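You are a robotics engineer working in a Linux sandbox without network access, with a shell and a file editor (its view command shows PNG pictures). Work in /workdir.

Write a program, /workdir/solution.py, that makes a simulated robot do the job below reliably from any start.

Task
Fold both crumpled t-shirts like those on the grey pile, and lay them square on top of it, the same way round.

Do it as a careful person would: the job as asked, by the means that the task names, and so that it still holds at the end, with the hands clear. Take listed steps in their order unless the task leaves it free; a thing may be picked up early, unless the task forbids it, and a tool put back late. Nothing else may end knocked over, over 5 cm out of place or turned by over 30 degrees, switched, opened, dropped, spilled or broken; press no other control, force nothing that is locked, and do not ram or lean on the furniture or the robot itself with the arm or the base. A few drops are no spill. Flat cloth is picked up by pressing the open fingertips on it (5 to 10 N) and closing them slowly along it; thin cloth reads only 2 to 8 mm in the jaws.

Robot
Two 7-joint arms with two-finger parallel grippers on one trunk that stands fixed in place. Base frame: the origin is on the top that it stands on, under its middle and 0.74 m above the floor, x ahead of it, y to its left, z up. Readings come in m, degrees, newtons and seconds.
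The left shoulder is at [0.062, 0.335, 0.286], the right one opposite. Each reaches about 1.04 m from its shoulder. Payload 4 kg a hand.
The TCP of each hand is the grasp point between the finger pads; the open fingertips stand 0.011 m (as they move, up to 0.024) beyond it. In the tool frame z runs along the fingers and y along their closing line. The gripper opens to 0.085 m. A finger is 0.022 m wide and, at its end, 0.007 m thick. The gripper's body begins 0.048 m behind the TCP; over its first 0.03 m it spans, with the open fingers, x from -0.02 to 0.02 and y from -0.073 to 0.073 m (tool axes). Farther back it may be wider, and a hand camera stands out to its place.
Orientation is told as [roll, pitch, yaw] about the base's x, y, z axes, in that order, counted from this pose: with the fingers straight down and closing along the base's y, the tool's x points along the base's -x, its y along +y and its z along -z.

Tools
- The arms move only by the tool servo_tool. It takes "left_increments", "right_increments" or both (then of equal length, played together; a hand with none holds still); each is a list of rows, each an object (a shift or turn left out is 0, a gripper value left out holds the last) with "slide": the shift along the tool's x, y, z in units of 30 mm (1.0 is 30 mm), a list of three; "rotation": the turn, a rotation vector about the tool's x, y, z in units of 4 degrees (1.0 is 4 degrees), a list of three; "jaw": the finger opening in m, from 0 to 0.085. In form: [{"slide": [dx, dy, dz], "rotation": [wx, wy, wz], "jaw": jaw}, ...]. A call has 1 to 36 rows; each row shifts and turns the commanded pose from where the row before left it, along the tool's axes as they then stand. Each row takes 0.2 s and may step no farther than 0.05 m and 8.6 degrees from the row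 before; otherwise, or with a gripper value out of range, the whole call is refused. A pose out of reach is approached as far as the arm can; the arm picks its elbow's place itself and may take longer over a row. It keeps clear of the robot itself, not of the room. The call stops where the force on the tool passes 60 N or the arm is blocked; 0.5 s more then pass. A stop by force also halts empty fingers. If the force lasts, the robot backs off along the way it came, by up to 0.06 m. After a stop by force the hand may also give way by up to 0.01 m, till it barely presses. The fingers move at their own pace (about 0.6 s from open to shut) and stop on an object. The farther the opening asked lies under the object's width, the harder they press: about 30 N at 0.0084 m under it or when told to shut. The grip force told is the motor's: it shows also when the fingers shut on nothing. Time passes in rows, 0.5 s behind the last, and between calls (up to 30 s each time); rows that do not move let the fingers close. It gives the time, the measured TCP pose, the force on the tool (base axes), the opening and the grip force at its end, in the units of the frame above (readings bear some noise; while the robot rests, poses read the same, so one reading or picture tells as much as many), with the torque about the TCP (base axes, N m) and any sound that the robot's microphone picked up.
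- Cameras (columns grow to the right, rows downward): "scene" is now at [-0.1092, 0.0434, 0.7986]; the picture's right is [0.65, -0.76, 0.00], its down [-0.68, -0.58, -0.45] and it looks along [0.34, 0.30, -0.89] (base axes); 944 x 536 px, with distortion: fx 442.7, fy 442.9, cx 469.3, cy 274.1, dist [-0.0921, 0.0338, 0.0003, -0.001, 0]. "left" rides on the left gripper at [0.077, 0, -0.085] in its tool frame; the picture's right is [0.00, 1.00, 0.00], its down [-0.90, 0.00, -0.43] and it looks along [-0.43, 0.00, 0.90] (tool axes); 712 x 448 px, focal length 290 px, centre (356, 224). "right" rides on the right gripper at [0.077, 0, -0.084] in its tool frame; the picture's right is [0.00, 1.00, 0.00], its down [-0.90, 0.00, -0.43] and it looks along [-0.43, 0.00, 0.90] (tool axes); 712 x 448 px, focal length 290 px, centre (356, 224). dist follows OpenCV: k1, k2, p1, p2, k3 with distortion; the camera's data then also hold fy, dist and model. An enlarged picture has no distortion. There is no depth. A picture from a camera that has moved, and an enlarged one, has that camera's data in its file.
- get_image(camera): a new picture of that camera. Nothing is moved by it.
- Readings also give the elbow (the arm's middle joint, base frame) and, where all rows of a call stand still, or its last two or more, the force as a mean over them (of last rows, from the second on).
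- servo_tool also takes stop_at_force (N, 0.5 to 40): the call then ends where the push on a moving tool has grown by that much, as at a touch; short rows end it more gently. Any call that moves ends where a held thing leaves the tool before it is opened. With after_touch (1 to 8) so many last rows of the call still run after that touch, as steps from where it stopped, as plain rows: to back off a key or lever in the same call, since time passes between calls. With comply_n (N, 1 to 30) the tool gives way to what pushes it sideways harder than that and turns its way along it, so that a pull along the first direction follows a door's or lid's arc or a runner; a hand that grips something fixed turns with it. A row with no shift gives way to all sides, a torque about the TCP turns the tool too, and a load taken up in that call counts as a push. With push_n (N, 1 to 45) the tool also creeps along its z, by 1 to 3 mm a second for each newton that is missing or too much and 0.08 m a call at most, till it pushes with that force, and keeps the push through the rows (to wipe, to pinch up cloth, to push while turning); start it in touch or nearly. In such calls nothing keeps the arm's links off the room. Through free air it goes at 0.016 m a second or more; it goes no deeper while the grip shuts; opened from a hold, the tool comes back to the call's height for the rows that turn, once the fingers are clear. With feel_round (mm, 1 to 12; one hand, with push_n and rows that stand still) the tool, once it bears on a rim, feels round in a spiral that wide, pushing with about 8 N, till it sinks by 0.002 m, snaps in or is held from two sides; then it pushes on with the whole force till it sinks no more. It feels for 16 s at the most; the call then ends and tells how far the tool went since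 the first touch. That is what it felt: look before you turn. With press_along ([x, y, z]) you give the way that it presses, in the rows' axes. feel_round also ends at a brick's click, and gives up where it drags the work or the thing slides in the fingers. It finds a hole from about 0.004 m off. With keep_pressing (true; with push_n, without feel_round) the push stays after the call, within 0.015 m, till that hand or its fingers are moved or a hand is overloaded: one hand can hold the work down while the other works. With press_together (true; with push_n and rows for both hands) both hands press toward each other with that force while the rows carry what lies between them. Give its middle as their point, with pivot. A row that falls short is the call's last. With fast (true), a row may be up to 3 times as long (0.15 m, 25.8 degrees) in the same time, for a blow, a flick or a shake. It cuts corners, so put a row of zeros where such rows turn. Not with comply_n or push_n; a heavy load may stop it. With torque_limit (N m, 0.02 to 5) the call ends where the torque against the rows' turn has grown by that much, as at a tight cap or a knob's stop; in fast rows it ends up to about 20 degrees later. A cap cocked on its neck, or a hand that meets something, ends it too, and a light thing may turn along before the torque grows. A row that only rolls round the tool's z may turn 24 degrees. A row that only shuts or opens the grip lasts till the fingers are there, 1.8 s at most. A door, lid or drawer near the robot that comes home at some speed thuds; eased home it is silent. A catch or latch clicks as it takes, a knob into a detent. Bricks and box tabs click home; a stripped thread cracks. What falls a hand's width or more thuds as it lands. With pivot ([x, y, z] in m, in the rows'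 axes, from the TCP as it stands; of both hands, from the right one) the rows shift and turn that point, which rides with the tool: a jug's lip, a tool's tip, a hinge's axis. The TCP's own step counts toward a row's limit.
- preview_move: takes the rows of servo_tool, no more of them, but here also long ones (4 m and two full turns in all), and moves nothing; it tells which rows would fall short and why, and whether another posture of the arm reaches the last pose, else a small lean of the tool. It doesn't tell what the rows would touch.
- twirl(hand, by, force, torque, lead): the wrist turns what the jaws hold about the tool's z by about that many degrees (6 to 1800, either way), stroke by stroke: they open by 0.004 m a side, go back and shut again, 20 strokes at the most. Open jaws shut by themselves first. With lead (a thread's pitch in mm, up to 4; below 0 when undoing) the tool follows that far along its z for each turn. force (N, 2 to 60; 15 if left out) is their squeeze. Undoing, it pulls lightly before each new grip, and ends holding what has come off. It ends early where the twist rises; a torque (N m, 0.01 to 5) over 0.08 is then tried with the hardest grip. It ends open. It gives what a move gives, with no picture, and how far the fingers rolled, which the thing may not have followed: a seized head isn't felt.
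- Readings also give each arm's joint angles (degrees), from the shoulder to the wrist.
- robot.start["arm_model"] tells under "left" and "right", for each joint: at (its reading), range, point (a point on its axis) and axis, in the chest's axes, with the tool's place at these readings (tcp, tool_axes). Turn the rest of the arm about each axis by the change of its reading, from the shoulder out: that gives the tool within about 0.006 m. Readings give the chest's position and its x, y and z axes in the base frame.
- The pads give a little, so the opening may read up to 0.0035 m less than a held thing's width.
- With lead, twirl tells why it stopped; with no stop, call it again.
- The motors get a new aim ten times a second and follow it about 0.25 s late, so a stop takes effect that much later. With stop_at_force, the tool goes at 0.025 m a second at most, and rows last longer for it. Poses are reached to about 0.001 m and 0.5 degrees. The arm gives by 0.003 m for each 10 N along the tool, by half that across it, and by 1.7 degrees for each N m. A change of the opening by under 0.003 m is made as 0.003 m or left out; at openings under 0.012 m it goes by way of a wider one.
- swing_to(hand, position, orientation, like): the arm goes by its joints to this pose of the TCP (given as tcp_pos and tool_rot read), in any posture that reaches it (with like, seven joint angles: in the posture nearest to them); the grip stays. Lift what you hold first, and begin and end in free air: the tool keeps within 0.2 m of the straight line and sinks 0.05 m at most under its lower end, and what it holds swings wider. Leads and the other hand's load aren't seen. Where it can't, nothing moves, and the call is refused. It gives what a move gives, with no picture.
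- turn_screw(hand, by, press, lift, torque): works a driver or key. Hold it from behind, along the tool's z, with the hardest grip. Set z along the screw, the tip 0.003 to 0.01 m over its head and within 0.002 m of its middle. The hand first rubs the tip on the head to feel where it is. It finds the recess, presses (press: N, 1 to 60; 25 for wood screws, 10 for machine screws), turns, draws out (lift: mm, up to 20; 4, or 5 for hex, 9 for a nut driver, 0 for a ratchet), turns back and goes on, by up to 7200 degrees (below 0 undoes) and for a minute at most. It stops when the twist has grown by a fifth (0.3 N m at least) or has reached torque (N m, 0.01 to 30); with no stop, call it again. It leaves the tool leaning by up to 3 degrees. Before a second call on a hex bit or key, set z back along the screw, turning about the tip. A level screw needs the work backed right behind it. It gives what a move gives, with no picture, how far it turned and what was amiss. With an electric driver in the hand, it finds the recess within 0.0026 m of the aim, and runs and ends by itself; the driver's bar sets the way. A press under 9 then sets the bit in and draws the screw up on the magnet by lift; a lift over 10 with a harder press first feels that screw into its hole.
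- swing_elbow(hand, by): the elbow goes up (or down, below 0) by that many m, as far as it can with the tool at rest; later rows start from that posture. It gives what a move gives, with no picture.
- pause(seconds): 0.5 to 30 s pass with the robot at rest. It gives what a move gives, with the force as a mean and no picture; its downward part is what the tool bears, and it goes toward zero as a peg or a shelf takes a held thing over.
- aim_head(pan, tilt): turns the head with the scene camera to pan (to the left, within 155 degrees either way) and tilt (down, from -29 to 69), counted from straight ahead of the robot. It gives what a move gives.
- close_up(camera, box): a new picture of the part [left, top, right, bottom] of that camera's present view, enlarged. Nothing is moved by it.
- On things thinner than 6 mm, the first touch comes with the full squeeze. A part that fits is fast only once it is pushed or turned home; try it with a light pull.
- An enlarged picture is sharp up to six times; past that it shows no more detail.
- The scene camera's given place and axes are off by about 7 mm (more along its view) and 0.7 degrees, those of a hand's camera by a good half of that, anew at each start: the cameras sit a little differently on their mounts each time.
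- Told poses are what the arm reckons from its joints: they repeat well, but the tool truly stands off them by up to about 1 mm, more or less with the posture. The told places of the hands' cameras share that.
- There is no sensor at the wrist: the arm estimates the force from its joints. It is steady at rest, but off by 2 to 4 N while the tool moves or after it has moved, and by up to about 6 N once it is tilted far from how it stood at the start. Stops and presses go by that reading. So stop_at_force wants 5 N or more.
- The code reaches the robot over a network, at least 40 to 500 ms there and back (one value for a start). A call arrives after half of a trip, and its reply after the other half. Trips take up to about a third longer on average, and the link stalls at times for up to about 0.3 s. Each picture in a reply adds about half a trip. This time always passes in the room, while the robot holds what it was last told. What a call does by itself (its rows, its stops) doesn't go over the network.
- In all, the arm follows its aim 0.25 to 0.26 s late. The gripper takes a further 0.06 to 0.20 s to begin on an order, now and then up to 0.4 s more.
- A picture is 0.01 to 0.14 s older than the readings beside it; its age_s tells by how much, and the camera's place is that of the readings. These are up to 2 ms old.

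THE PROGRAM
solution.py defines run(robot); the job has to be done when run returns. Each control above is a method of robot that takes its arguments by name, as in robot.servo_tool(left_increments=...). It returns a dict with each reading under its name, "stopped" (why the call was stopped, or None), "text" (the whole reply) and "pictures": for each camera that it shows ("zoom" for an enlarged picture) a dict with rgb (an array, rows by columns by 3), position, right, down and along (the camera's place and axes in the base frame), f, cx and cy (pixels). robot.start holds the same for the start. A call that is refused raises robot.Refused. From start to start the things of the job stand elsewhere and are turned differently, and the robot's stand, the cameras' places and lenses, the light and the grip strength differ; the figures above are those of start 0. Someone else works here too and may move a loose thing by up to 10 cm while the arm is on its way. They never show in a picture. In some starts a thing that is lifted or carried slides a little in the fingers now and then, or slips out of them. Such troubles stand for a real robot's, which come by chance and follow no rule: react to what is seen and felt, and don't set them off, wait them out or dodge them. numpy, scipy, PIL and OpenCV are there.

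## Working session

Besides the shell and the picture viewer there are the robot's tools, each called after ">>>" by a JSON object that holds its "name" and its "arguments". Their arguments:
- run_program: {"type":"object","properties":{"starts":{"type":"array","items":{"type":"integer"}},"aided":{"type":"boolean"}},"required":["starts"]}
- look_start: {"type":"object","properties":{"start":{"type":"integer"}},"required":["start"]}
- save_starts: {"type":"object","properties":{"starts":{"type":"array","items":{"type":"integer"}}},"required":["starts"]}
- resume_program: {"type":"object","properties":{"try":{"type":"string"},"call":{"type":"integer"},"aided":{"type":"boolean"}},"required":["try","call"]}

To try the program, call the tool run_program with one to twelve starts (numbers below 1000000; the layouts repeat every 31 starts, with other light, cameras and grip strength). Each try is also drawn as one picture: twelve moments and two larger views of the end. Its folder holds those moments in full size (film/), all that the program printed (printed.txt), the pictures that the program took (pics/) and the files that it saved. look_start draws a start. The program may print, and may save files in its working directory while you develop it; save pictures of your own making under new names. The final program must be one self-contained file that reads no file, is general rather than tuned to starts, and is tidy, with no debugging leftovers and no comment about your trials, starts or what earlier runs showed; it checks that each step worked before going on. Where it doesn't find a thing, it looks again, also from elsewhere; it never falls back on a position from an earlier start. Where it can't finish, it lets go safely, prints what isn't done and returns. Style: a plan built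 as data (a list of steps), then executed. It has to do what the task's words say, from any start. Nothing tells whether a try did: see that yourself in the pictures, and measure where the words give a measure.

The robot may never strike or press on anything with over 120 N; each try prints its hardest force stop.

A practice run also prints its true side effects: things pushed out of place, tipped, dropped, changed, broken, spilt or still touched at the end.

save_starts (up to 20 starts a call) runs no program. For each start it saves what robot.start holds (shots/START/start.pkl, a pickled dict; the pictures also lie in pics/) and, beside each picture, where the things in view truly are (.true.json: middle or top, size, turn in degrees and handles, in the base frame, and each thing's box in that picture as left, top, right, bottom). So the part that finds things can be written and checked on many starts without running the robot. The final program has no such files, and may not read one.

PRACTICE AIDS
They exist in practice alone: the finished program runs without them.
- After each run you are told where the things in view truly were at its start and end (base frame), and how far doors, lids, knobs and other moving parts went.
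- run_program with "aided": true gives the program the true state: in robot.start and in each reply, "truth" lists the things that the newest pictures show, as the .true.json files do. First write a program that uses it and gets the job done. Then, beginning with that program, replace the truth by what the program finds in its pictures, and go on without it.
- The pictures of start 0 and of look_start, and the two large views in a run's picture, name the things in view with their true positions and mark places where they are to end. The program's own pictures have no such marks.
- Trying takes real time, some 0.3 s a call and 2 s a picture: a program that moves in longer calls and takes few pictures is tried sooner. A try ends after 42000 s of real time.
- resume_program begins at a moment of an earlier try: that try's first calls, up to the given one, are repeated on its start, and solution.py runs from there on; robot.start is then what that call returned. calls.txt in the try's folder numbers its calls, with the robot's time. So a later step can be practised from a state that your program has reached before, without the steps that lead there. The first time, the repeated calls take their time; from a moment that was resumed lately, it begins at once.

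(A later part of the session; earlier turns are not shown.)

```bash
cd /workdir && cat src/50_job.py
```

```text
# ------------------------------------------------------------------ the job

SHIRT_NAMES = ("the first shirt", "the second shirt")
PILE_TOP, FOLDED_THICKNESS, FLAT_HEIGHT, ROUNDED_EDGE = 0.04, 0.025, 0.005, 0.007
# For each kind of move: how wide the fingers take the cloth, and how far they draw aside in letting it go.
GRIPS = {"haul": (0.035, 0.012), "ends": (0.035, 0.012), "sleeves": (0.035, 0.012), "hem": (0.045, 0.035),
         "tuck": (0.03, 0.012), "stack": (0.055, 0.012)}
MOST_REFOLDS = 2
TROUBLES = (Setback, ValueError, IndexError, cv2.error)  # the latter come of a picture that makes no sense


class Spoilt(Setback):
    """A shirt no longer lies as the next step needs it, and has to be spread anew."""

    def __init__(self, shirt, flaw):
        super().__init__(f"{shirt.name} {flaw}")
        self.shirt = shirt


class Job:
    """The steps of the job, each of which looks first and checks its result."""

    def __init__(self, robot):
        self.arms = Arms(robot)
        self.eyes = Eyes(self.arms)
        self.shirts, self.stacked, self.in_hand = [], [], None
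        self.pile = self.pile_pose = self.pile_shape = None
        self.home = self.stacking_pose = self.work_poses = None

    # -------------------------------------------------------------- finding the things

    def survey(self):
        things = []
        for seen in self.eyes.look_round():
            things += seen
            coloured = [thing for thing in things if thing[0] is not None]
            shirts = coloured[:1] + [thing for thing in coloured if not same_colour(thing[0], coloured[0][0])][:1]
            piles = [thing for thing in things if thing[0] is None]
            if len(shirts) == 2 and piles:
                break
        else:
            raise Setback("the two shirts and the pile are not all to be seen")
        self.pile = Garment("the pile", None, piles[0][1], PILE_TOP)
        shirts.sort(key=lambda thing: norm(thing[1] - self.pile.middle))
        self.shirts = [Garment(name, tint, middle, FLAT_HEIGHT) for name, (tint, middle, _) in zip(SHIRT_NAMES, shirts)]
        for shirt in self.shirts:
            self.eyes.sight(shirt)

    def calibrate(self):
        for hand in HANDS:
            self.eyes.calibrate(hand, min(self.shirts, key=lambda shirt: norm(shirt.middle - parked_pose(hand)[0][:2])))

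    def measure_pile(self):
        print_frame, low, high = self.eyes.sight(self.pile, 0.45).packet()
        self.pile.pile_under_print = Frame((low + high) / 2, 0)
        length, width = (high - low) / 2 + ROUNDED_EDGE
        self.pile_shape = filled(mirrored([(-length, width), (length, width)]))
        self.pile_pose = self.home = print_frame.carrying(self.pile.pile_under_print)

    def choose_places(self):
        self.stacking_pose, self.work_poses = stacking_place(self.eyes.table, self.home, self.pile_shape,
                                                             PILE_TOP + FOLDED_THICKNESS)

    def find_pile(self):
        """Takes the pile's pose from the print of the shirt on its top; gives the sighting."""
        uppermost = ([self.pile] + self.stacked)[-1]
        sighting = self.eyes.sight(uppermost, 0.45)
        self.pile_pose = sighting.packet()[0].carrying(uppermost.pile_under_print)
        return sighting

    @property
    def top(self):
        return PILE_TOP + FOLDED_THICKNESS * len(self.stacked)

    def within_pile(self, points):
        """How far points lie within the pile's edges."""
        return (self.pile_shape.max(0) - np.abs(self.pile_pose.local(points))).min(-1)

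    def site(self, but, reserved=()):
        """The table with all that lies on it, but for one garment."""
        things = [(shirt.footprint, 0.07) for shirt in self.shirts if shirt is not but and shirt not in self.stacked]
        if but is not self.pile:
            things.append((self.pile_pose.place(self.pile_shape), self.top + 0.01))
        return Site(self.eyes.table, things, reserved)

    # -------------------------------------------------------------- handling cloth

    def carry(self, move, shirt, sighting, fits):
        """Pinches the shirt, takes it along the first of the fits that will do, and lets it go."""
        arms, (opening, sweep) = self.arms, GRIPS[move]
        opening += 0.01 * min(shirt.misses, 2)
        shirt.misses += 1
        paths = arms.go_to_start(fits, opening)
        seen_again = shirt.doubted_at is not None and norm(shirt.middle - shirt.doubted_at) < 0.005
        if not (seen_again or all(self.eyes.still_there(hand, shirt, sighting) for hand in paths)):
            shirt.doubted_at = shirt.middle
            raise Setback(f"{shirt.name} seems to have been moved")
        self.in_hand = shirt
        if not arms.pinch({hand: keys[1] for hand, keys in paths.items()}, opening):
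            raise Setback("the fingers did not catch the cloth")
        shirt.middle, shirt.let_go_at = np.mean([keys[i].tip[:2] for keys in paths.values() for i in (-2, -4)], 0), None
        self.put_down(move, {hand: keys[2:] for hand, keys in paths.items()}, sweep)

    def put_down(self, move, paths, sweep):
        """Takes the shirt in hand along the paths and lets go of it before their last key."""
        shirt = self.in_hand
        halt = {"haul": -4, "ends": -2, "sleeves": -2}.get(move, 0)
        self.arms.follow({hand: keys[:halt] for hand, keys in paths.items()})
        if move == "haul":
            self.arms.raise_elbow(*paths)
        elif halt:
            self.draw_onto_table(shirt)
        self.arms.follow({hand: keys[halt:-1] for hand, keys in paths.items()})
        self.arms.release({hand: keys[-2] for hand, keys in paths.items()}, shirt.middle, sweep)
        self.in_hand, shirt.misses, shirt.height = None, 0, FLAT_HEIGHT
        shirt.let_go_at = np.array([keys[-2].tip[:2] for keys in paths.values()])
        shirt.moves.append(move)
        self.arms.follow({hand: keys[-1:] for hand, keys in paths.items()})

    def draw_onto_table(self, shirt):
        """Raises both hands till the shirt that they drag no longer hangs over the table's edge."""
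        between = np.mean([self.arms.tip(hand)[:2] for hand in HANDS], 0)
        for _ in range(6):
            if not self.eyes.hangs_over_edge(shirt, Frame(between, bearing(shirt.middle - between))):
                return
            self.arms.follow({hand: [self.arms.key(hand).moved(0.028 * UP)] for hand in HANDS})

    def let_go(self):
        """Frees the hands wherever they are; a shirt that hangs from one is laid on the table first."""
        arms = self.arms
        holding = [hand for hand in HANDS if self.in_hand and arms.holds(hand) and arms.tip(hand)[2] > 0.06][:1]
        empty = [hand for hand in HANDS if hand not in holding]
        arms.set_jaws([hand for hand in empty if arms.opening(hand) < LET_GO], LET_GO)
        arms.follow({hand: [arms.key(hand).moved(excess(HOVER - arms.tip(hand)[2]) * UP)] for hand in HANDS})
        for hand in empty:
            arms.park(hand)
        for hand in holding:
            site, start = self.site(self.in_hand), arms.key(hand)
            hauls = sorted(site.hauls(hand, start.tip[:2], trails_between_hands(site)), key=first)
            fits = [fit_leans({hand: with_hover([start] + trail_keys(hand, start, route, trail))[1:]}, site.room)
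                    for _, route, trail in hauls[:10]]
            self.in_hand.middle = BETWEEN_HANDS
            self.put_down("haul", {hand: min(fits, key=lambda fit: fit.cost).paths[hand][1:]}, GRIPS["haul"][1])
        self.in_hand = None

    def haul_fits(self, sighting, tip, site, trails, height=0.0):
        """Ways to take a shirt by one point and trail it out along one of the trails."""
        closing = bearing(tip - sighting.middle)
        return easiest([(cost + twist / 45, haul_ways(hand, at(tip, height), closing + twist, route, trail))
                        for hand in HANDS for cost, route, trail in site.hauls(hand, tip, trails) for twist in (0, 90)],
                       Room(site.table.walls) if height else site.room, 60)

    def hauls(self, shirt, sighting, tips, site, trails):
        """The fits for hauling a shirt: by each of its tips that lies beside the pile, then from the pile's top."""
        for tip in tips + [sighting.middle]:
            if self.within_pile(tip) < -0.035:
                yield self.haul_fits(sighting, tip, site, trails)
        cloth = sighting.inner_cloth()
        spot = cloth[norm(cloth - self.pile_pose.place((0.05, -0.045))).argmin()]
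        if self.within_pile(spot) > 0.015:
            yield self.haul_fits(sighting, spot, site, trails, max(self.top - 0.005 * shirt.misses, PILE_TOP))

    def ends_fits(self, grips, site, facing=None):
        """Ways to hang a shirt by two points and trail it out; the side that looks toward 'facing' comes up."""
        held = Frame(grips.mean(0), wrap(bearing(grips[1] - grips[0]) + 90, 180) if facing is None else facing)
        length = hanging_length(grips)

        def ways(goal, spare):
            hem = Frame(goal.place((length - 0.015 - excess(-spare), 0)), goal.collar + 180)
            if (layings := ends_ways(held, grips, goal, spare)) and any(
                    ease(feasible_fits(hem_ways(hem, HALF_BODY, body), site.room)) < 20 for _, body in self.work_poses):
                yield from layings

        return easiest([(cost + (goal.collar / 50) ** 2, ways(goal, spare))
                        for cost, goal, spare in unfolding_poses(site, length)], site.room, 80)

    def hem_fits(self, hem, site):
        """Ways to hang a shirt by its hem and lay it flat where it can be folded."""
        return easiest([(cost, hem_ways(*hem, body)) for cost, body in self.work_poses], site.room)

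    def make_best_move(self, shirt, sighting, moves):
        """Makes the first of the moves (name, fits) that the arms can make; a later one where that keeps failing."""
        possible = list(itertools.islice((move for move in moves if move[1]), 1 + shirt.misses // 2))
        if not possible:
            raise Setback(f"the arms find no way to take {shirt.name}")
        move, fits = possible[-1]
        self.carry(move, shirt, sighting, fits)

    # -------------------------------------------------------------- the steps for a shirt

    def make_room(self, index):
        """Takes the shirt that is still to come out of the room that this one and the pile will need."""
        reserved = [min(self.work_poses, key=first)[1].place(FLAT_SHIRT),
                    BETWEEN_HANDS + grid((-0.2, -0.25), (0.2, 0.26), 0.05)]
        reserved += [Frame(spot, self.home.collar).place(self.pile_shape)
                     for spot in np.linspace(self.home.origin, self.stacking_pose.origin, 8)]
        for shirt in self.shirts[index + 1:]:
            for _ in range(4):
                sighting, site = self.eyes.sight(shirt), self.site(shirt, reserved)
                if site.taken.query(shirt.footprint)[0].min() > 0.02:
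                    break
                hauls = self.hauls(shirt, sighting, sighting.tips(), site, trails_aside(site, shirt.middle))
                self.make_best_move(shirt, sighting, (("haul", fits) for fits in hauls))
            else:
                raise Setback(f"{shirt.name} is still in the way")

    def ready_to_fold(self, sighting, site):
        body = sighting.body()
        return (body is not None and all(sighting.is_open(body, side) for side in (-1, 1))
                and tucking_cost(body, site) < np.inf
                and stack_fits(body, self.stacking_pose, self.top, site.table, 0.012))

    def spreading_moves(self, shirt, sighting, site):
        """The moves that bring a shirt nearer to lying flat and face up, the most direct first.

        Hauled by one end, a shirt shows another; laid out by two ends, it shows a third, and in the end both
        sleeves. Laid out by those, it shows its hem, and by the hem it lies flat. The sleeves also turn it over.
        """
        done = [None] + shirt.moves
        held = None if done[-1] in ("tuck", "stack") else shirt.let_go_at
        last = None if held is None else done[-1]
        if last == "hem" and sighting.fills(body := sighting.frame_from(held)) and done[-6:].count("sleeves") < 3:
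            facing = body.collar + 180 * sighting.shows_print()
            for half_span in (0.2, 0.15, 0.11):
                yield "sleeves", self.ends_fits(sighting.sleeves(body, half_span), site, facing)
        hem = sighting.hem(held) if last in ("ends", "sleeves") else None
        if hem and site.table.margin(hem[0].place(mirrored([(0, hem[1])]))).min() > 0:
            yield "hem", self.hem_fits(hem, site)
        tips, may_repeat = sighting.tips(held), done[-3:] != ["ends"] * 3
        sleeve = sighting.loose_sleeve(held) if last in ("ends", "sleeves") and not hem else None
        if hem and may_repeat:
            for facing in (sighting.frame_from(held).collar, None):
                yield "ends", self.ends_fits(sighting.tips_near(held), site, facing)
        elif sleeve is not None:
            far = max(sighting.tips_near(held), key=lambda end: norm(end - sleeve))
            if may_repeat and norm(far - sleeve) > 0.375:
                yield "ends", self.ends_fits(np.array([sleeve, far]), site)
            tips.insert(0, sleeve)
        elif done[-2:] != ["ends"] * 2:
            for grips in sighting.end_pairs(held):
                yield "ends", self.ends_fits(grips, site)
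        if last == "haul" and norm(sighting.middle - BETWEEN_HANDS) > 0.35:
            tips.reverse()  # a shirt that was set aside comes back by the same end
        for fits in self.hauls(shirt, sighting, tips, site, trails_between_hands(site)):
            yield "haul", fits

    def spread(self, index):
        """Gets a shirt flat and face up between the hands."""
        shirt = self.shirts[index]
        shirt.tucked = []
        for _ in range(16):
            sighting, site = self.eyes.sight(shirt), self.site(shirt)
            if self.ready_to_fold(sighting, site):
                return
            self.make_best_move(shirt, sighting, self.spreading_moves(shirt, sighting, site))
        raise Setback(f"{shirt.name} does not come to lie flat")

    def tuck_sides(self, index):
        """Folds both sides with their sleeves under, first the one farther from the table's edge."""
        shirt = self.shirts[index]
        while True:
            sighting, site = self.eyes.sight(shirt), self.site(shirt)
            body = sighting.body()
            if not (body and all(sighting.is_tucked(body, side) for side in shirt.tucked)):
                raise Spoilt(shirt, "has a side that does not lie as it should")
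            if len(shirt.tucked) == 2:
                return
            side = -shirt.tucked[0] if shirt.tucked else inner_side(body, site.table)
            fits = tuck_fits(body, side, sighting.fold_grips(body, side), site)
            if not fits or shirt.misses > 2:
                raise Spoilt(shirt, "cannot be folded where it lies")
            self.carry("tuck", shirt, sighting, fits)
            shirt.tucked.append(side)

    def stack(self, index):
        """Doubles a tucked shirt onto the pile."""
        shirt = self.shirts[index]
        sighting = self.eyes.sight(shirt)
        body = sighting.body()
        if body is None or not all(sighting.is_tucked(body, side) for side in (-1, 1)):
            raise Spoilt(shirt, "has come unfolded")
        self.find_pile()
        fits = stack_fits(sighting.strip(body), self.pile_pose, self.top, self.eyes.table)
        if not fits or shirt.misses > 2:
            raise Spoilt(shirt, "cannot be carried from where it lies")
        self.carry("stack", shirt, sighting, fits)

    def inspect(self, index):
        """Checks the shirt on top of the pile; one that is not neat is folded anew."""
        shirt, pile = self.shirts[index], self.pile_pose
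        self.stacked = self.shirts[:index]
        shirt.middle, shirt.height = pile.origin, self.top + 0.015
        sighting = self.eyes.sight(shirt, 0.45)
        if flaw := sighting.flaw_on(pile, self.pile_shape, [below.tint for below in [self.pile] + self.stacked]):
            if shirt.moves.count("stack") <= MOST_REFOLDS or sighting.stripe() is None:
                raise Spoilt(shirt, flaw)
            print(f"Not done well: {shirt.name} {flaw}")
        print_frame = sighting.packet()[0]
        shirt.pile_under_print = Frame(print_frame.local(pile.origin), pile.collar - print_frame.collar)
        self.stacked.append(shirt)

    def take_off(self, index):
        """Takes a shirt that is to be folded anew off the pile, and checks the one that lay under it."""
        shirt = self.shirts[index]
        if shirt.moves[-1:] == ["stack"]:
            sighting, site = self.eyes.sight(shirt), self.site(shirt)
            hauls = self.hauls(shirt, sighting, sighting.tips(), site, trails_between_hands(site))
            self.make_best_move(shirt, sighting, (("haul", fits) for fits in hauls))
            if index > 0:
                self.inspect(index - 1)

    # -------------------------------------------------------------- the steps for the pile

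    def tow_pile(self, stop):
        """Slides the bare pile by its top, pressing firmly enough that the lower shirt comes along."""
        ahead = 0.03 * unit(stop - self.pile_pose.origin)
        ways = tow_ways(self.pile_pose.origin + ahead, stop + ahead, PILE_TOP)
        fits = feasible_fits(ways, self.site(self.pile).room)
        (hand, (_, start, end, above)), = self.arms.go_to_start(fits, 0.06).items()
        self.arms.follow({hand: [start.moved(0.025 * UP, speed=0.2)]})
        self.arms.touch_down(hand, 0.04)
        pressed = (self.arms.tip(hand)[2] - 0.008 - PILE_TOP) * UP
        self.arms.follow({hand: [start.moved(pressed)] * 3 + [end.moved(pressed)] * 2 + [above]})

    def push_pile(self, shift, height=0.001):
        """Pushes the pile by the side of one grey shirt, as nearly by that shift as the fingers keep their hold."""
        square = Frame(np.zeros(2), self.home.collar)
        way = square.local(shift)
        axis = np.abs(way).argmax()
        way[1 - axis] = np.clip(way[1 - axis], -0.27 * abs(way[axis]), 0.27 * abs(way[axis]))
        inward = np.sign(way[axis]) * (square.along, square.across)[axis]
        start = self.pile_pose.origin - inward * (self.pile_shape[:, axis].max() - 0.004)
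        options = [(8 / level + 10 / share, push_ways(start, start + share * square.place(way), inward, height, level))
                   for level in (1, 0.4, 0.15) for share in (1, 0.6)]
        paths = self.arms.go_to_start(easiest(options, self.site(self.pile).room), WIDE_OPEN)
        self.arms.follow({hand: [key.for_open_fingers() for key in keys[1:]] for hand, keys in paths.items()})

    def lag(self, sighting):
        """How far the lower grey shirt shows beside the upper one."""
        local = self.pile_pose.local(sighting.outline)
        return self.pile_pose.place(local.min(0) + local.max(0)) - self.pile_pose.origin

    def slide_pile(self, goal, within):
        """Brings the pile to a place; less exactly where it resists or the arms find no way to nudge it."""
        sighting = self.find_pile()
        for attempt in range(8):
            lag, lenient = self.lag(sighting), self.pile.misses or attempt > 3
            lagging = not self.stacked and not lenient and norm(lag) > 0.022
            if not lagging and norm(self.pile_pose.origin - goal.origin) < (0.03 if lenient else within):
                self.pile.misses = 0
                return
            self.pile.misses += 1
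            stop = next_stop(self.pile_pose, goal.origin, self.pile_shape, self.eyes.table, 0.25)
            if lagging:
                self.push_pile(lag, PILE_TOP - 0.014)
            elif self.stacked:
                self.push_pile(stop - self.pile_pose.origin)
            else:
                self.tow_pile(stop)
            sighting = self.find_pile()
            self.pile.misses = 0
        raise Setback("the pile does not slide to its place")

    def fetch_pile(self):
        """Brings the pile within reach of both hands; where someone else has moved it, its place has moved too."""
        left_at = self.pile_pose.origin
        self.find_pile()
        if not self.pile.misses and norm(self.pile_pose.origin - left_at) > 0.03:
            self.home = Frame(self.home.origin + self.pile_pose.origin - left_at, self.home.collar)
        self.slide_pile(self.stacking_pose, 0.014)

    def return_pile(self):
        if self.home:
            self.slide_pile(self.home, 0.022)

    def withdraw(self):
        if not all([self.arms.park(hand) for hand in HANDS]):
            raise Setback("the hands are not clear")


@dataclass
class Step:
    title: str
    action: callable
    arguments: tuple = ()


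def make_plan(job):
    plan = [Step("find the shirts and the pile", job.survey),
            Step("calibrate the hands' cameras", job.calibrate),
            Step("measure the pile", job.measure_pile),
            Step("choose where to fold", job.choose_places)]
    for index, name in enumerate(SHIRT_NAMES):
        plan += [Step(f"make room for {name}", job.make_room, (index,)),
                 Step(f"have {name} on the table", job.take_off, (index,)),
                 Step(f"spread {name}", job.spread, (index,)),
                 Step(f"fold the sides of {name} under", job.tuck_sides, (index,)),
                 Step(f"have the pile within reach for {name}", job.fetch_pile),
                 Step(f"lay {name} on the pile", job.stack, (index,)),
                 Step(f"check {name} on the pile", job.inspect, (index,))]
    return plan + [Step("put the pile back in its place", job.return_pile),
                   Step("take the hands away", job.withdraw)]


def execute(plan, job, tries=8):
    """Runs the steps in turn, trying again after a setback; gives the steps that are left undone."""
    index, setbacks = 0, [0] * len(plan)
    while index < len(plan) and setbacks[index] < tries:
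        step = plan[index]
        try:
            step.action(*step.arguments)
            index += 1
        except TROUBLES as setback:
            print(f"Setback in '{step.title}': {setback}")
            setbacks[index] += 1
            if isinstance(setback, Spoilt) and setbacks[index] < tries:
                index = [step.arguments for step in plan].index((job.shirts.index(setback.shirt),))
            for _ in range(tries):
                try:
                    job.let_go()
                    break
                except TROUBLES as further:
                    print(f"Setback in letting go: {further}")
    return plan[index:]


def run(robot):
    job = Job(robot)
    plan = make_plan(job)
    for steps in (plan[:-2], plan[-2:-1], plan[-1:]):  # the last two are due whatever came before
        for step in execute(steps, job):
            print(f"Not done: {step.title}")
```

```bash
cd /workdir && cat src/30_moves.py src/40_places.py
```

```text
# ------------------------------------------------------------------ paths for the hands

PRESSED, HOVER, HAUL_HEIGHT, TRAIL_LENGTH = -0.0015, 0.16, 0.6, 0.5
HUB = np.array([0.38, 0.0])
HEM_BITE, HEM_INSET = 0.013, 0.026


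def with_hover(keys):
    """Adds the places in free air from which a path begins and at which it ends."""
    before, after = (key.moved(HOVER * UP, level=0, firm=0, speed=0.2) for key in (keys[0], keys[-1]))
    return [before] + keys + [after]


def clear_of_arms(point):
    """The point, moved outward as far as two hands need to pass the nearer arm's stand."""
    base = min((SHOULDER[hand][:2] for hand in HANDS), key=lambda base: norm(point - base))
    return base + unit(point - base) * max(norm(point - base), 0.22)


def pair_ways(grips, closings, stages):
    """Ways for two hands to take cloth at two points and carry it through stages.

    A stage is (middle of the grips, how far they have turned or None for a turn at ease, height, speed).
    """
    middle, half, line = np.mean(grips, 0), norm(grips[1] - grips[0]) / 2, bearing(grips[1] - grips[0])
    for hands, at_ease in ((("right", "left"), 90), (("left", "right"), -90)):
        between = (wrap(line - at_ease) + wrap(line + stages[-1][1] - at_ease)) / 4
        poses = [np.array([*place, at_ease + (between if turn is None else wrap(line + turn - at_ease)), z, speed])
                 for place, turn, z, speed in [(middle, 0, PRESSED, 0.2)] + stages]
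        if max(abs(pose[2] - at_ease) for pose in poses) > 125:
            continue
        dense = poses[:1]
        for start, end in zip(poses, poses[1:]):
            count = int(abs(end[2] - start[2]) // 30) + 1
            dense += [np.r_[clear_of_arms(pose[:2]), pose[2:4], end[4]]
                      for pose in np.linspace(start, end, count + 1)[1:-1]] + [end]
        yield {hand: with_hover([Key(at((x, y) + side * half * heading(turn), z), closing + turn - dense[0][2],
                                     1.0 if i == 0 else 0.3 * (z < 0.02), speed)
                                 for i, (x, y, turn, z, speed) in enumerate(dense)])
               for hand, side, closing in zip(hands, (-1, 1), closings)}


def lay_ways(held, grips, goal, descent, splay):
    """Lifts cloth by its edge (frame 'held') till it hangs free, and trails it out into 'goal'.

    The descent is rows of (distance before the end, height, speed); the closing lines point inward by the splay.
    """
    middle, top = np.mean(grips, 0), descent[0][1]
    stages = [(0.6 * middle + 0.4 * HUB, 0, 0.22, 0.25), (HUB, None, top, 0.25)]
    stages += [(goal.place(held.local(middle) + (before, 0)), goal.collar - held.collar, z, speed)
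               for before, z, speed in descent]
    return pair_ways(grips, held.collar - splay * np.sign(held.local(grips)[:, 1]), stages)


def hem_ways(held, half, goal):
    """Hangs a shirt by the corners of its hem and lays it flat."""
    descent = [(0.425, 0.478, 0.22), (0.425, 0.438, 0.04), (0.355, 0.378, 0.15), (0.107, 0.11, 0.22),
               (0.027, 0.03, 0.15), (0, 0.008, 0.1)]
    return lay_ways(held, held.place(mirrored([(HEM_BITE, half - HEM_INSET)])), goal, descent, 90)


def hanging_length(grips):
    """How far a shirt can hang below two points on its shoulders or sleeves."""
    return np.interp(norm(grips[1] - grips[0]), (0.28, 0.39, 0.47), (0.39, 0.34, 0.29))


def ends_ways(held, grips, goal, spare):
    """Hangs a shirt by two ends and drags what hangs lowest out straight, the more gently the more room is spare."""
    length, before = hanging_length(grips), np.clip(spare + 0.04, 0, 0.1)
    landing = before + 1.3 * length - 0.11
    descent = [(landing + 0.05, length + 0.08, 0.22), (landing, length + 0.03, 0.1), (before, 0.11, 0.22),
               (0, 0.008, 0.15)]
    return [paths for splay in (0, 90) for paths in lay_ways(held, grips, goal, descent, splay)]


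def tuck_ways(body, side, grips, goal, height=0.14):
    """Lifts a shirt along a fold line till its side hangs, lays it back over that side and draws it into 'goal'."""
    middle = body.local(grips.mean(0))
    stages = [(frame.place(middle - (0, side * inward)), frame.collar - body.collar, z, speed)
              for frame, inward, z, speed in (
                  (body, 0.35 * height, 0.7 * height, 0.15), (body, height, height + 0.015, 0.15),
                  (body, 0.93 * height, 0.78 * height, 0.12), (body, 0.53 * height, 0.32 * height, 0.12),
                  (body, 0.03, 0.025, 0.1), (goal, 0.002, 0.013, 0.06))]
    return pair_ways(grips, [body.collar + 90] * 2, stages)


def stack_ways(body, pile, top, shy):
    """Lifts a tucked shirt across its middle and lays it, doubled, on the pile with the hem half under.

    In lifting, the hands lean farther apart, which arches the fold and keeps the hanging sides from spreading.
    Where room is short, they stay shy of the pile's collar end by that much.
    """
    grips, drop = body.place(mirrored([(WAIST, WAIST_SPREAD)])), LENGTH - WAIST - 0.02
    stages = [(grips.mean(0), 0, 0.12, 0.15), (grips.mean(0), 0, top + drop + 0.06, 0.2)]
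    for before, z, speed in ((drop + 0.02, drop + 0.06, 0.15), (drop + 0.02, drop + 0.02, 0.025),
                             (drop - 0.02, drop - 0.035, 0.12), (0.06, 0.045, 0.12), (0, 0.02, 0.06)):
        along = before - FOLD_BEHIND_MIDDLE - shy * (0.4 + 0.6 * before / drop)
        stages.append((pile.place((along, 0)), pile.collar - body.collar, top + z, speed))
    for paths in pair_ways(grips, [body.collar] * 2, stages):
        yield {hand: [key.moved(0.006 * (i > 1) * unit(key.tip - paths[other(hand)][i].tip), arch=22 + 7 * (i > 1))
                      for i, key in enumerate(keys)] for hand, keys in paths.items()}


def haul_route(hand, start, trail, berth):
    """Points from start to a trail's far end, as high as the arm is at ease, round the front of its stand."""
    base, end = SHOULDER[hand][:2], trail.place((TRAIL_LENGTH + 0.08, 0))
    arc = np.linspace(bearing(start - base), bearing(end - base), 5)
    corners = [start, *(base + berth * heading(arc[1:-1])), end] if np.ptp(arc) > 110 else [start, end]
    points = np.vstack([start] + [np.linspace(a, b, int(norm(b - a) // 0.16) + 2)[1:]
                                  for a, b in zip(corners, corners[1:])]) - base
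    radii = np.maximum(norm(points), berth)
    return np.c_[base + unit(points) * radii[:, None],
                 np.interp(radii, (0.2, 0.31, 0.55, 0.8), (0.3, HAUL_HEIGHT, HAUL_HEIGHT, 0.38))]


def trail_keys(hand, start, route, trail):
    """From a key on, lifts cloth till it hangs free, lands its low end and trails the rest out."""
    base = SHOULDER[hand][:2]
    tips = [at((start.tip + route[0]) / 2, max(0.25, start.tip[2])), *route, at(route[-1], min(0.52, route[-1, 2])),
            at(trail.place((0.1, 0)), 0.06), at(trail.origin, 0.012)]
    return [Key(tip, start.closing + 0.7 * (bearing(tip[:2] - base) - bearing(start.tip[:2] - base)),
                0.3 * (tip[2] < 0.02), 0.24) for tip in tips]


def haul_ways(hand, grip, closing, route, trail):
    start = Key(grip + PRESSED * UP, closing, 1.0)
    yield {hand: with_hover([start] + trail_keys(hand, start, route, trail))}


def tow_ways(start, end, top):
    """Rests the open fingertips on the pile and slides it along."""
    for hand in HANDS:
        out = (start + end) / 2 - SHOULDER[hand][:2]
        for lean in (-48, -42, -36, -30, -15, 0, 15, 30):
            keys = [Key(at(spot, top), bearing(out) - 90, speed=0.06, lean=lean * unit(out), firm=3)
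                    for spot in (start, end)]
            yield {hand: with_hover(keys)}


def push_ways(start, end, inward, height, level):
    """Pushes the pile on its side with the open fingertips, the hand leaning away from it."""
    keys = [Key(at(spot, height), bearing(inward) + 90, level, 0.08, -30 * inward, 0.2)
            for spot in (start - 0.05 * inward, *np.linspace(start, end, 3), end - 0.05 * inward)]
    return ({hand: with_hover(keys)} for hand in HANDS)


# ------------------------------------------------------------------ where things go on the table

STANDS, STAND_RADIUS = np.array([[0, 0], SHOULDER["left"][:2], SHOULDER["right"][:2]]), 0.048
BETWEEN_HANDS = np.array([0.3, 0.0])
FLAT_SHIRT = filled(PATTERN)
TUCKED_SHIRT = filled(mirrored(FOLD_LINE))
TRAIL = filled(mirrored([(0, 0.02), (0.15, 0.1), (0.35, 0.1), (TRAIL_LENGTH, 0.05)]))


def stand_clearance(points):
    return norm(points[:, None] - STANDS).min() - STAND_RADIUS


def shortfall(clearance, wanted, least):
    """The cost of a clearance: nothing where it is as wanted, 4 at the least that will do."""
    return np.inf if clearance < least else (2 * excess(wanted - clearance) / (wanted - least)) ** 2


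class Site:
    """The table with what lies on it, to tell where else there is room."""

    def __init__(self, table, things=(), reserved=()):
        """Things are (footprint, height); reserved are footprints that are to stay free."""
        footprints = [footprint for footprint, _ in things]
        self.table, self.room = table, Room(table.walls)
        self.things = cKDTree(np.vstack(footprints)) if things else None
        self.taken = cKDTree(np.vstack([*footprints, *reserved])) if things else None
        for thing in things:
            self.room = self.room.plus(balls_round(*thing))

    def crowding(self, points, overhang=0.0, berth=0.008, resting=None):
        """The cost of laying something on those points, by the robot's stands, the things and the table's edges.

        Where only a part of it has to rest on the table, 'resting' gives the points of that part.
        """
        cost = (shortfall(self.table.margin(points if resting is None else resting).min(), 0.03, -overhang)
                + shortfall(stand_clearance(points), 0.04, berth))
        if self.taken and cost < np.inf:
            cost += shortfall(self.taken.query(points)[0].min(), 0.07, 0.02)
        return cost

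    def hauls(self, hand, grip, trails):
        """Routes to the trails as (cost, route, trail): cloth should hang over the table and brush nothing."""
        for (cost, trail), berth in itertools.product(trails[:200], (0.21, 0.31)):
            route = haul_route(hand, grip, trail, berth)
            below = route[1:, :2]
            cost += (shortfall(self.table.margin(below).min(), 0.06, -0.1) + shortfall(norm(below).min(), 0.2, 0.08)
                     + shortfall(-norm(np.vstack([below, trail.origin]) - SHOULDER[hand][:2]).max(), -0.6, -0.9)
                     + shortfall(-norm(grip - SHOULDER[hand][:2]), -0.65, -0.95)
                     + shortfall(self.table.margin([below[-1], trail.origin]).min(), 0.15, 0.085)
                     + shortfall(route[:, 2].max(), HAUL_HEIGHT, 0.45) + shortfall(route[-1, 2], 0.52, 0.36))
            if self.things and (self.things.query(below)[0] < 0.08)[route[1:, 2] < HAUL_HEIGHT - 0.02].any():
                cost += 30
            yield cost, route, trail


def balls_round(footprint, height):
    """Balls that wrap a low thing."""
    middle = footprint.mean(0)
    rim = footprint[((footprint - middle) @ heading(np.arange(0, 360, 45)).T).argmax(0)]
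    return np.c_[rim - 0.06 * unit(rim - middle), np.tile((height - 0.05, 0.05), (len(rim), 1))]


def inner_side(body, table):
    """The side of a shirt that lies away from the table's front edge."""
    return -1 if body.across @ table.normals[0] > 0 else 1


def drawn_in(body, side, table):
    """Where the tuck of a side is to leave a shirt, so that the other fold line lies well on the table."""
    if side * body.across @ table.normals[0] > -0.7:
        return body
    pulls = excess(0.03 - table.margin(body.place(FOLD_LINE * (1, -side))))
    slope, offset = np.polyfit(FOLD_LINE[:, 0], side * pulls, 1)
    return body.carrying(Frame((0, offset), np.degrees(slope)))


def tuck_fits(body, side, grips, site):
    if site.table.margin(grips).min() < 0.01:
        return []
    return feasible_fits(tuck_ways(body, side, grips, drawn_in(body, side, site.table)), site.room)


def tucking_cost(body, site):
    """How hard it is for the arms to tuck both sides of a shirt that lies so."""
    inner = inner_side(body, site.table)
    return sum(ease(tuck_fits(frame, side, frame.place(FOLD_LINE * (1, side)), site))
               for frame, side in ((body, inner), (drawn_in(body, inner, site.table), -inner)))


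def stack_fits(body, pile, top, table, shyest=0.024):
    for shy in np.arange(0, shyest + 0.001, 0.012):
        if fits := feasible_fits(stack_ways(body, pile, top, shy), Room(table.walls), 1000 * shy):
            return fits
    return []


def ease(fits):
    """The cost of the best of some fits, more where the cloth has to lie just so for it."""
    return min((fit.cost + 40 * excess(fit.worst - 0.7) for fit in fits), default=np.inf)


def work_poses(site, collars):
    """Poses in which both hands can lay a shirt flat and tuck its sides, as (cost, cost of laying it so, frame)."""
    def cramped(body):
        tucked = body.place(TUCKED_SHIRT)
        return (site.crowding(body.place(FLAT_SHIRT), 0.2, -0.02) + (norm(tucked.mean(0) - HUB) / 0.2) ** 2
                + shortfall(site.table.margin(tucked).min(), 0.05, 0.004)
                + shortfall(stand_clearance(tucked), 0.13, 0.07))

    xs = np.arange(0.2, 0.42, 0.005)
    bodies = [min((Frame((x, y) - LENGTH / 2 * heading(collar), collar) for x in xs), key=cramped)
              for collar, y in itertools.product(collars, np.arange(-0.24, 0.25, 0.03))]
    for body in sorted(bodies, key=lambda body: cramped(body) + collars[body.collar])[:60]:
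        cost = cramped(body)
        cost += cost < np.inf and tucking_cost(body, site) / 2
        if cost < np.inf and (fits := feasible_fits(hem_ways(body, HALF_BODY, body), site.room)):
            yield cost, ease(fits) / 2, body


def stacking_place(table, home, shape, top):
    """Where the pile is to stand for both hands to reach it, and the poses of a flat shirt that go with that."""
    site, (front, along) = Site(table), table.normals[:2]

    def stacking(body, pile):
        return ease(stack_fits(body, pile, top, table, 0.012))

    def at_hub(collar):
        return Frame(HUB - WAIST * heading(collar), collar)

    turning = {collar: stacking(at_hub(collar), Frame(HUB + 0.35 * along, home.collar)) for collar in range(0, 360, 15)}
    easy = min(turning, key=turning.get)
    farthest = min(HUB @ along + 0.55, home.origin @ along + 0.05)
    piles = [Frame(front * (table.offsets[0] - inside) + along * (farthest - nearer), home.collar)
             for inside in (0.095, 0.05, 0.07, 0.13, 0.18) for nearer in np.arange(0, 0.2, 0.025)]
    poses = list(work_poses(Site(table, [(piles[0].place(shape), top)]), turning))
    options = []
    for pile in [home] + piles:
        outline = cKDTree(pile.place(shape))
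        beside = [(cost + shortfall(outline.query(body.place(FLAT_SHIRT))[0].min(), 0.09, 0.025), lay, body)
                  for cost, lay, body in poses]
        beside = sorted((pose for pose in beside if pose[0] < np.inf),
                        key=lambda pose: pose[0] + pose[1] + turning[pose[2].collar])
        cost = site.crowding(pile.place(shape), 0.07) + 4 * (pile is not home) + 5 * norm(pile.origin - home.origin)
        if beside and cost < np.inf:
            costs = ([cost + lay for cost, lay, _ in beside] + [25] * 3)[:4]
            options.append((cost + (costs[0] + np.mean(costs) + stacking(at_hub(easy), pile)) / 2, pile, beside[:10]))
    for _, pile, beside in sorted(options, key=first)[:8]:
        beside = [(cost + stacking(body, pile) / 2, body) for cost, _, body in beside]
        least = min(map(first, beside))
        if least < np.inf:
            return pile, [(cost - least, body) for cost, body in beside if cost < np.inf]
    raise Setback("there is no room to fold a shirt within reach of both hands")


def unfolding_poses(site, length):
    """Where to trail out a shirt that hangs by two ends: (cost, frame on the held line, room spare at its far end)."""
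    near, whole = (filled(mirrored([(0, 0.215), (0.06, 0.215), (0.1, HALF_BODY), (end, HALF_BODY)]))
                   for end in (0.14, length + 0.015))

    def spare(goal):
        return site.table.run_from(goal.place(mirrored([(0, HALF_BODY)])), goal.along, 0.025) - length

    def cramped(goal):
        return (site.crowding(goal.place(whole), resting=goal.place(near)) + 40 * excess(0.02 - spare(goal))
                + shortfall(goal.origin[0], 0.16, 0.07) + (norm(goal.place((length / 2, 0)) - HUB) / 0.2) ** 2)

    for collar in range(-120, 121, 15):
        goals = [Frame(middle - length / 2 * heading(collar), collar)
                 for middle in grid((0.17, -0.26), (0.42, 0.3), 0.0125)]
        costs, origins = np.array([cramped(goal) for goal in goals]), np.array([goal.origin for goal in goals])
        for _ in range(3):
            cost, goal = costs.min(), goals[costs.argmin()]
            costs[norm(origins - goal.origin) < 0.03] = np.inf
            yield cost, goal, spare(goal)


def trail_poses(site, middles, step, preference):
    """Where a shirt can be trailed out, as (cost, frame from the hand's end on), the best first."""
    poses = []
    for middle, collar in itertools.product(middles, range(0, 360, step)):
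        frame = Frame(middle - TRAIL_LENGTH / 2 * heading(collar), collar)
        poses.append((site.crowding(frame.place(TRAIL), 0.01, -0.02) + preference(middle, collar), frame))
    return sorted((pose for pose in poses if pose[0] < np.inf), key=first)


def trails_between_hands(site):
    def preference(middle, collar):
        return (norm(middle - BETWEEN_HANDS) / 0.15) ** 2 + (wrap(collar - 90, 180) / 35) ** 2

    return trail_poses(site, grid((0.17, -0.24), (0.4, 0.25), 0.04), 15, preference)


def trails_aside(site, start):
    def preference(middle, _):
        return ((norm(middle - STANDS[1:]).min() - 0.42) / 0.1) ** 2 + 2 * norm(middle - start)

    middles = grid((-0.4, -0.96), (0.8, 1), 0.06)
    return trail_poses(site, middles[np.abs(middles[:, 1]) > 0.45], 45, preference)


def next_stop(pile, goal, shape, table, longest):
    """The next place of the pile on its way to a goal, going round the front of the robot's stands."""
    way = goal - pile.origin
    stop = pile.origin + way / np.ceil(norm(way) / longest)
    outline = pile.place(shape) - pile.origin
    least = min(0.02, stand_clearance(outline + pile.origin), stand_clearance(outline + goal)) - 0.002

    def clear(start, end):
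        return all(stand_clearance(outline + spot) >= least for spot in np.linspace(start, end, 30))

    for out in np.arange(0, 0.2, 0.005):
        spot = stop + out * table.normals[0]
        if clear(pile.origin, spot) and clear(spot, goal) and table.margin(spot) > 0.045:
            return spot
    raise Setback("there is no free way for the pile")
```

```bash
cd /workdir && cat dev/t40.py dev/trace.py dev/build.sh; ls dev tries | head -150
```

```text
exec(open('/workdir/dev/lib.py').read())
import re
AM=pickle.load(open('/workdir/shots/0/start.pkl','rb'))['arm_model']
def fk(h,q):
    M=AM[h]; R=np.eye(3); t=np.array([0,0,.2859]); P=[];A=[]
    for ax,pt,a0,a in zip(np.array(M['axis']),np.array(M['point']),M['at'],q):
        P.append(R@pt+t); A.append(R@ax); r=Rotation.from_rotvec(ax*np.radians(a-a0)).as_matrix(); t=t+R@(pt-r@pt); R=R@r
    return R@M['tcp']+t,R@np.array(M['tool_axes']).T,np.array(P),np.array(A)
def track(h,q,poses,w=np.ones(7)):
    q=np.array(q,float)
    for tip,axes,_ in poses:
        for _ in range(3):
            p,R,P,A=fk(h,q); J=np.vstack([np.cross(A,p-P).T,A.T]); e=np.r_[tip-TCP_TO_TIP*axes[:,2]-p,Rotation.from_matrix(axes@R.T).as_rotvec()]
            q=q+np.degrees(w*(np.linalg.pinv(J*w)@e))
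        yield q
def elbow(h,q): s=1 if h=='left' else -1; return SHOULDER[h]+UPPER_ARM*at(heading(-s*q[0])*np.sin(np.radians(q[1])),np.cos(np.radians(q[1])))
def pq(l): return [(np.array(p.split(),float),np.array(q.split(),float)) for p,q in re.findall(r'[lr]\d+: \[([^\]]*)\] F\[[^\]]*\] w\S+ q\[([^\]]*)\]',l)]
if __name__=='__main__':
 for d in [f for g in sys.argv[1:] for f in sorted(glob.glob('/workdir/runs/'+g))]:
    L=open(d+'/log.txt').read(); fs=sorted(glob.glob(d+'/s*.pkl'))
    for m in list(re.finditer(r'^# (\d+) r\d+ stack (\[\(.*)',L,re.M))[:3]:
        n=int(m[1]); Ss=[load_sight(g) for g in [g for g in fs if int(g[-8:-4])<=n][-2:]]; S=Ss[0]; B=S.body()
        G=Ss[1].d['truth'].get('top',Ss[1].d['truth']['fol']); P=Frame(np.array(G['centre'][:2]),G['yaw']+90)
        f=stack_fits(S.strip(B),P,.04 if Ss[1].d['key']=='fol' else .065,S.table)[0]
        ls=L[m.end():].split('\n'); i=next(i for i,l in enumerate(ls) if ' l14:' in l); a,b=pq(ls[i]),pq(ls[i+1])
        A=Arms.__new__(Arms); A.aim={h:(k[1].tip+.025*UP,k[1].axes) for h,k in f.paths.items()}; poses=A.poses_along({h:k[2:] for h,k in f.paths.items()})
        for j,h in enumerate(HANDS):
            Q=np.array(list(track(h,a[j][1],poses[h]))); k=norm(np.array([p[0] for p in poses[h]])-b[j][0]).argmin()
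            print(d[-4:],n,h,k,b[j][1].astype(int),Q[k].round().astype(int),posture(h,*poses[h][k][:2])[0].round().astype(int),'max y %.2f'%max(elbow(h,q)[1] for q in Q),'%.2f'%max(posture(h,*p[:2])[2][11,1] for p in poses[h]))


# ---- development logging
import time as _time, sys as _sys, pickle as _pickle, traceback as _tb, builtins as _b
_LOG = open('log.txt', 'w'); _N = [0]; _T0 = _time.time(); _TRUTH = {}; _K = [0]; _LIMIT = [13500]
np.set_printoptions(precision=3, suppress=True, linewidth=250)
def log(*a):
    _LOG.write(' '.join(map(str, a)) + '\n'); _LOG.flush()
def print(*a):
    log('#', _N[0], *a)
    if 'Not done' in a[0] and _K[0] >= 0: _b.print(*a); _K[0] = -100
_call0 = Arms.call
def _call(self, control, **k):
    t = _time.time(); _N[0] += 1
    if t - _T0 > _LIMIT[0]: raise TimeoutError('time limit')
    try:
        o = _call0(self, control, **k)
    except Setback as e:
        log('#  REFUSED', control, str(e)[:150], {a: np.round(b, 2) for a, b in k.items() if a in ('position', 'like')}); raise
    hs = [h for h in HANDS if h + '_increments' in k or k.get('hand') == h] if control != 'preview_move' else []
    log(f"[{_N[0]}] {control[:7]} r{_time.time()-t:.0f}/{_time.time()-_T0:.0f} t{o.get('clock')} {o.get('stopped') or ''}",
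        *[f"{h[0]}{len(k.get(h+'_increments', []))}: {self.measured(h)[0]} F{np.round(o[h+'_contact_force']).astype(int)} w{o[h+'_width']} q{np.round(o[h+'_joint angles']).astype(int)}" for h in hs])
    for a, b in o.items():
        if 'reach,' in a or 'fall short' in a or 'sound' in a: log('#    !!', a, str(b)[:200])
    if control in ('get_image', 'close_up'):
        for t_ in o.get('truth', []): _TRUTH['top' if t_['name'][0] == 'f' and t_['centre'][2] > .02 else t_['name'][:3]] = t_
    return o
Arms.call = _call
_sight0 = Eyes.sight
def _sight(self, g, *a, **k):
    S = _sight0(self, g, *a, **k); c = S.chart; _K[0] += 1
    key = 'fol' if g.tint is None else 'red' if g.tint[0] > 0 else 'tea'; T = _TRUTH.get(key)
    rgb = np.uint8(np.clip(np.exp(c.light[..., None] + np.dstack([c.tint[..., 0], 0 * c.light, c.tint[..., 1]]) - c.tint.sum(-1, keepdims=True) / 3) * 228 - 8, 0, 255))
    _pickle.dump(dict(png=cv2.imencode('.png', np.dstack([rgb, np.uint8(c.seen)]))[1], corner=c.corner, cell=c.cell, tint=g.tint, truth=dict(_TRUTH), key=key,
                      table=(self.table.normals, self.table.offsets), by=_sys._getframe(1).f_code.co_name), open(f's{_N[0]:04d}.pkl', 'wb'))
    log('  sight', key, S.middle, int(S.hidden.sum()), T and [T.get(x) for x in ('own_corners', 'neck', 'lies_open', 'top_z')] if key != 'fol' else T)
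    return S
Eyes.sight = _sight
_go0 = Arms.go_to_start
def _go(self, fits, *a):
    f = _sys._getframe(1)
    log('#', _N[0], 'r%.0f' % (_time.time() - _T0), f.f_locals.get('move', f.f_code.co_name), [(''.join(h[0] for h in x.paths), round(float(x.cost), 1), round(float(x.worst), 1)) for x in fits[:2]])
    return _go0(self, fits, *a)
Arms.go_to_start = _go
_run0 = run
def run(robot):
    if 'left_tcp_pos' not in robot.start: robot.start.update(robot.pause(seconds=0.5))
    try: (variant(robot) if 'variant' in globals() else _run0(robot))
    except Exception: log('#', _tb.format_exc()[-900:]); _b.print('crash')
    log('#', _N[0], 'r%.0f' % (_time.time() - _T0), 'end')
    if _JOB and _JOB[0].stacked:
        P = at(_JOB[0].pile_pose.origin, .05); robot.aim_head(pan=float(bearing(P[:2] + [.11, 0])), tilt=45); p = robot.get_image(camera='scene')['pictures']['scene']
        l = (P - p['position']) @ np.array([p['right'], p['down'], p['along']]).T; c = l[:2] / l[2] * p['f'] + [p['cx'], p['cy']]; r = np.array([.2, .17]) * p['f'] / l[2]
        o = robot.close_up(camera='scene', box=[int(x) for x in (*(c - r), *(c + r))]); cv2.imwrite('end.jpg', o['pictures']['zoom']['rgb'][..., ::-1]); _pickle.dump(o.get('truth'), open('end.pk', 'wb'))
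_JOB = []; _mp0 = make_plan
def make_plan(job): _JOB.append(job); return _mp0(job)
def resumed_job(robot, home, pile, shirt='tea', where=(.28, .05)):
    job = Job(robot); N = heading(home[2] - 180 + np.arange(4) * 90.); job.eyes.table = Table(N, N @ home[:2] + [.181, .2, .61, 1.39])
    job.shirts = [Garment(shirt, np.array([.58, .15] if shirt == 'red' else [-.46, .02]), np.array(where), .005)]
    job.home = Frame(np.array(home[:2]), home[2]); job.pile_pose = job.stacking_pose = Frame(np.array(pile[:2]), pile[2])
    job.pile = Garment('pile', None, np.array(pile[:2]), PILE_TOP); job.pile_shape = filled(mirrored([(-.112, .093), (.112, .093)])); job.pile_under_print = Frame(np.array([.052, 0]), 0)
    return job
def report(job, shirt, P, top):
    shirt.middle, shirt.height = P.origin, top + .015; S = job.eyes.sight(shirt, .45); o = P.local(S.outline) * 1000; T = _TRUTH['red' if shirt.tint[0] > 0 else 'tea']
    mm = lambda k: (P.local(np.array(T[k])[:, :2]) * 1000).round().astype(int).tolist()
    _b.print('lo', o.min(0).round(), 'hi', o.max(0).round(), 'w', np.round([np.ptp(o[np.abs(o[:, 0] - a) < 4, 1]) for a in (-80, -40, 0, 40, 70)]), 'true', mm('corners'), 'own', mm('own_corners'), T['top_z'])
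#!/bin/bash
# build.sh [variant]
cd /workdir; cat src/*.py dev/trace.py ${1:+dev/keytab.py dev/$1.py} > solution.py; python3 -m py_compile solution.py; rm -rf __pycache__; date
dev:
a.png
after.py
b.png
base.py
build.sh
c1.py
ds.py
e1.py
e10.py
e11.py
e12.py
e13.py
e14.py
e15.py
e2.py
e3.py
e4.py
e5.py
e6.py
e7.py
e8.py
e9.py
ed.py
ends.py
grips.py
k1.py
k2.py
keys.py
keytab.py
last.sh
lg.py
lg.sh
lib.py
logwrap.py
mk.sh
mock.py
mocks.sh
pic.py
rows.pk
rows_old.pk
seq.py
set.sh
sheet.py
sheet0.png
sheet1.png
sheet2.py
sheet3.py
show.py
ss.py
t1.py
t10.py
t11.py
t12.py
t13.py
t14.py
t15.py
t16.py
t2.py
t20.py
t21.py
t22.py
t23.py
t24.py
t25.py
t26.py
t27.py
t28.py
t29.py
t3.py
t30.py
t31.py
t32.py
t33.py
t34.py
t35.py
t36.py
t37.py
t38.py
t39.py
t4.py
t40.py
t41.py
t5.py
t6.py
t7.py
t8.py
t9.py
tm.py
topv.py
trace.py
v1.py
v2.py
v3.py
v4.py
v5.py
v6.py
v7.py
v8.py
vis.py
xlib.py
```

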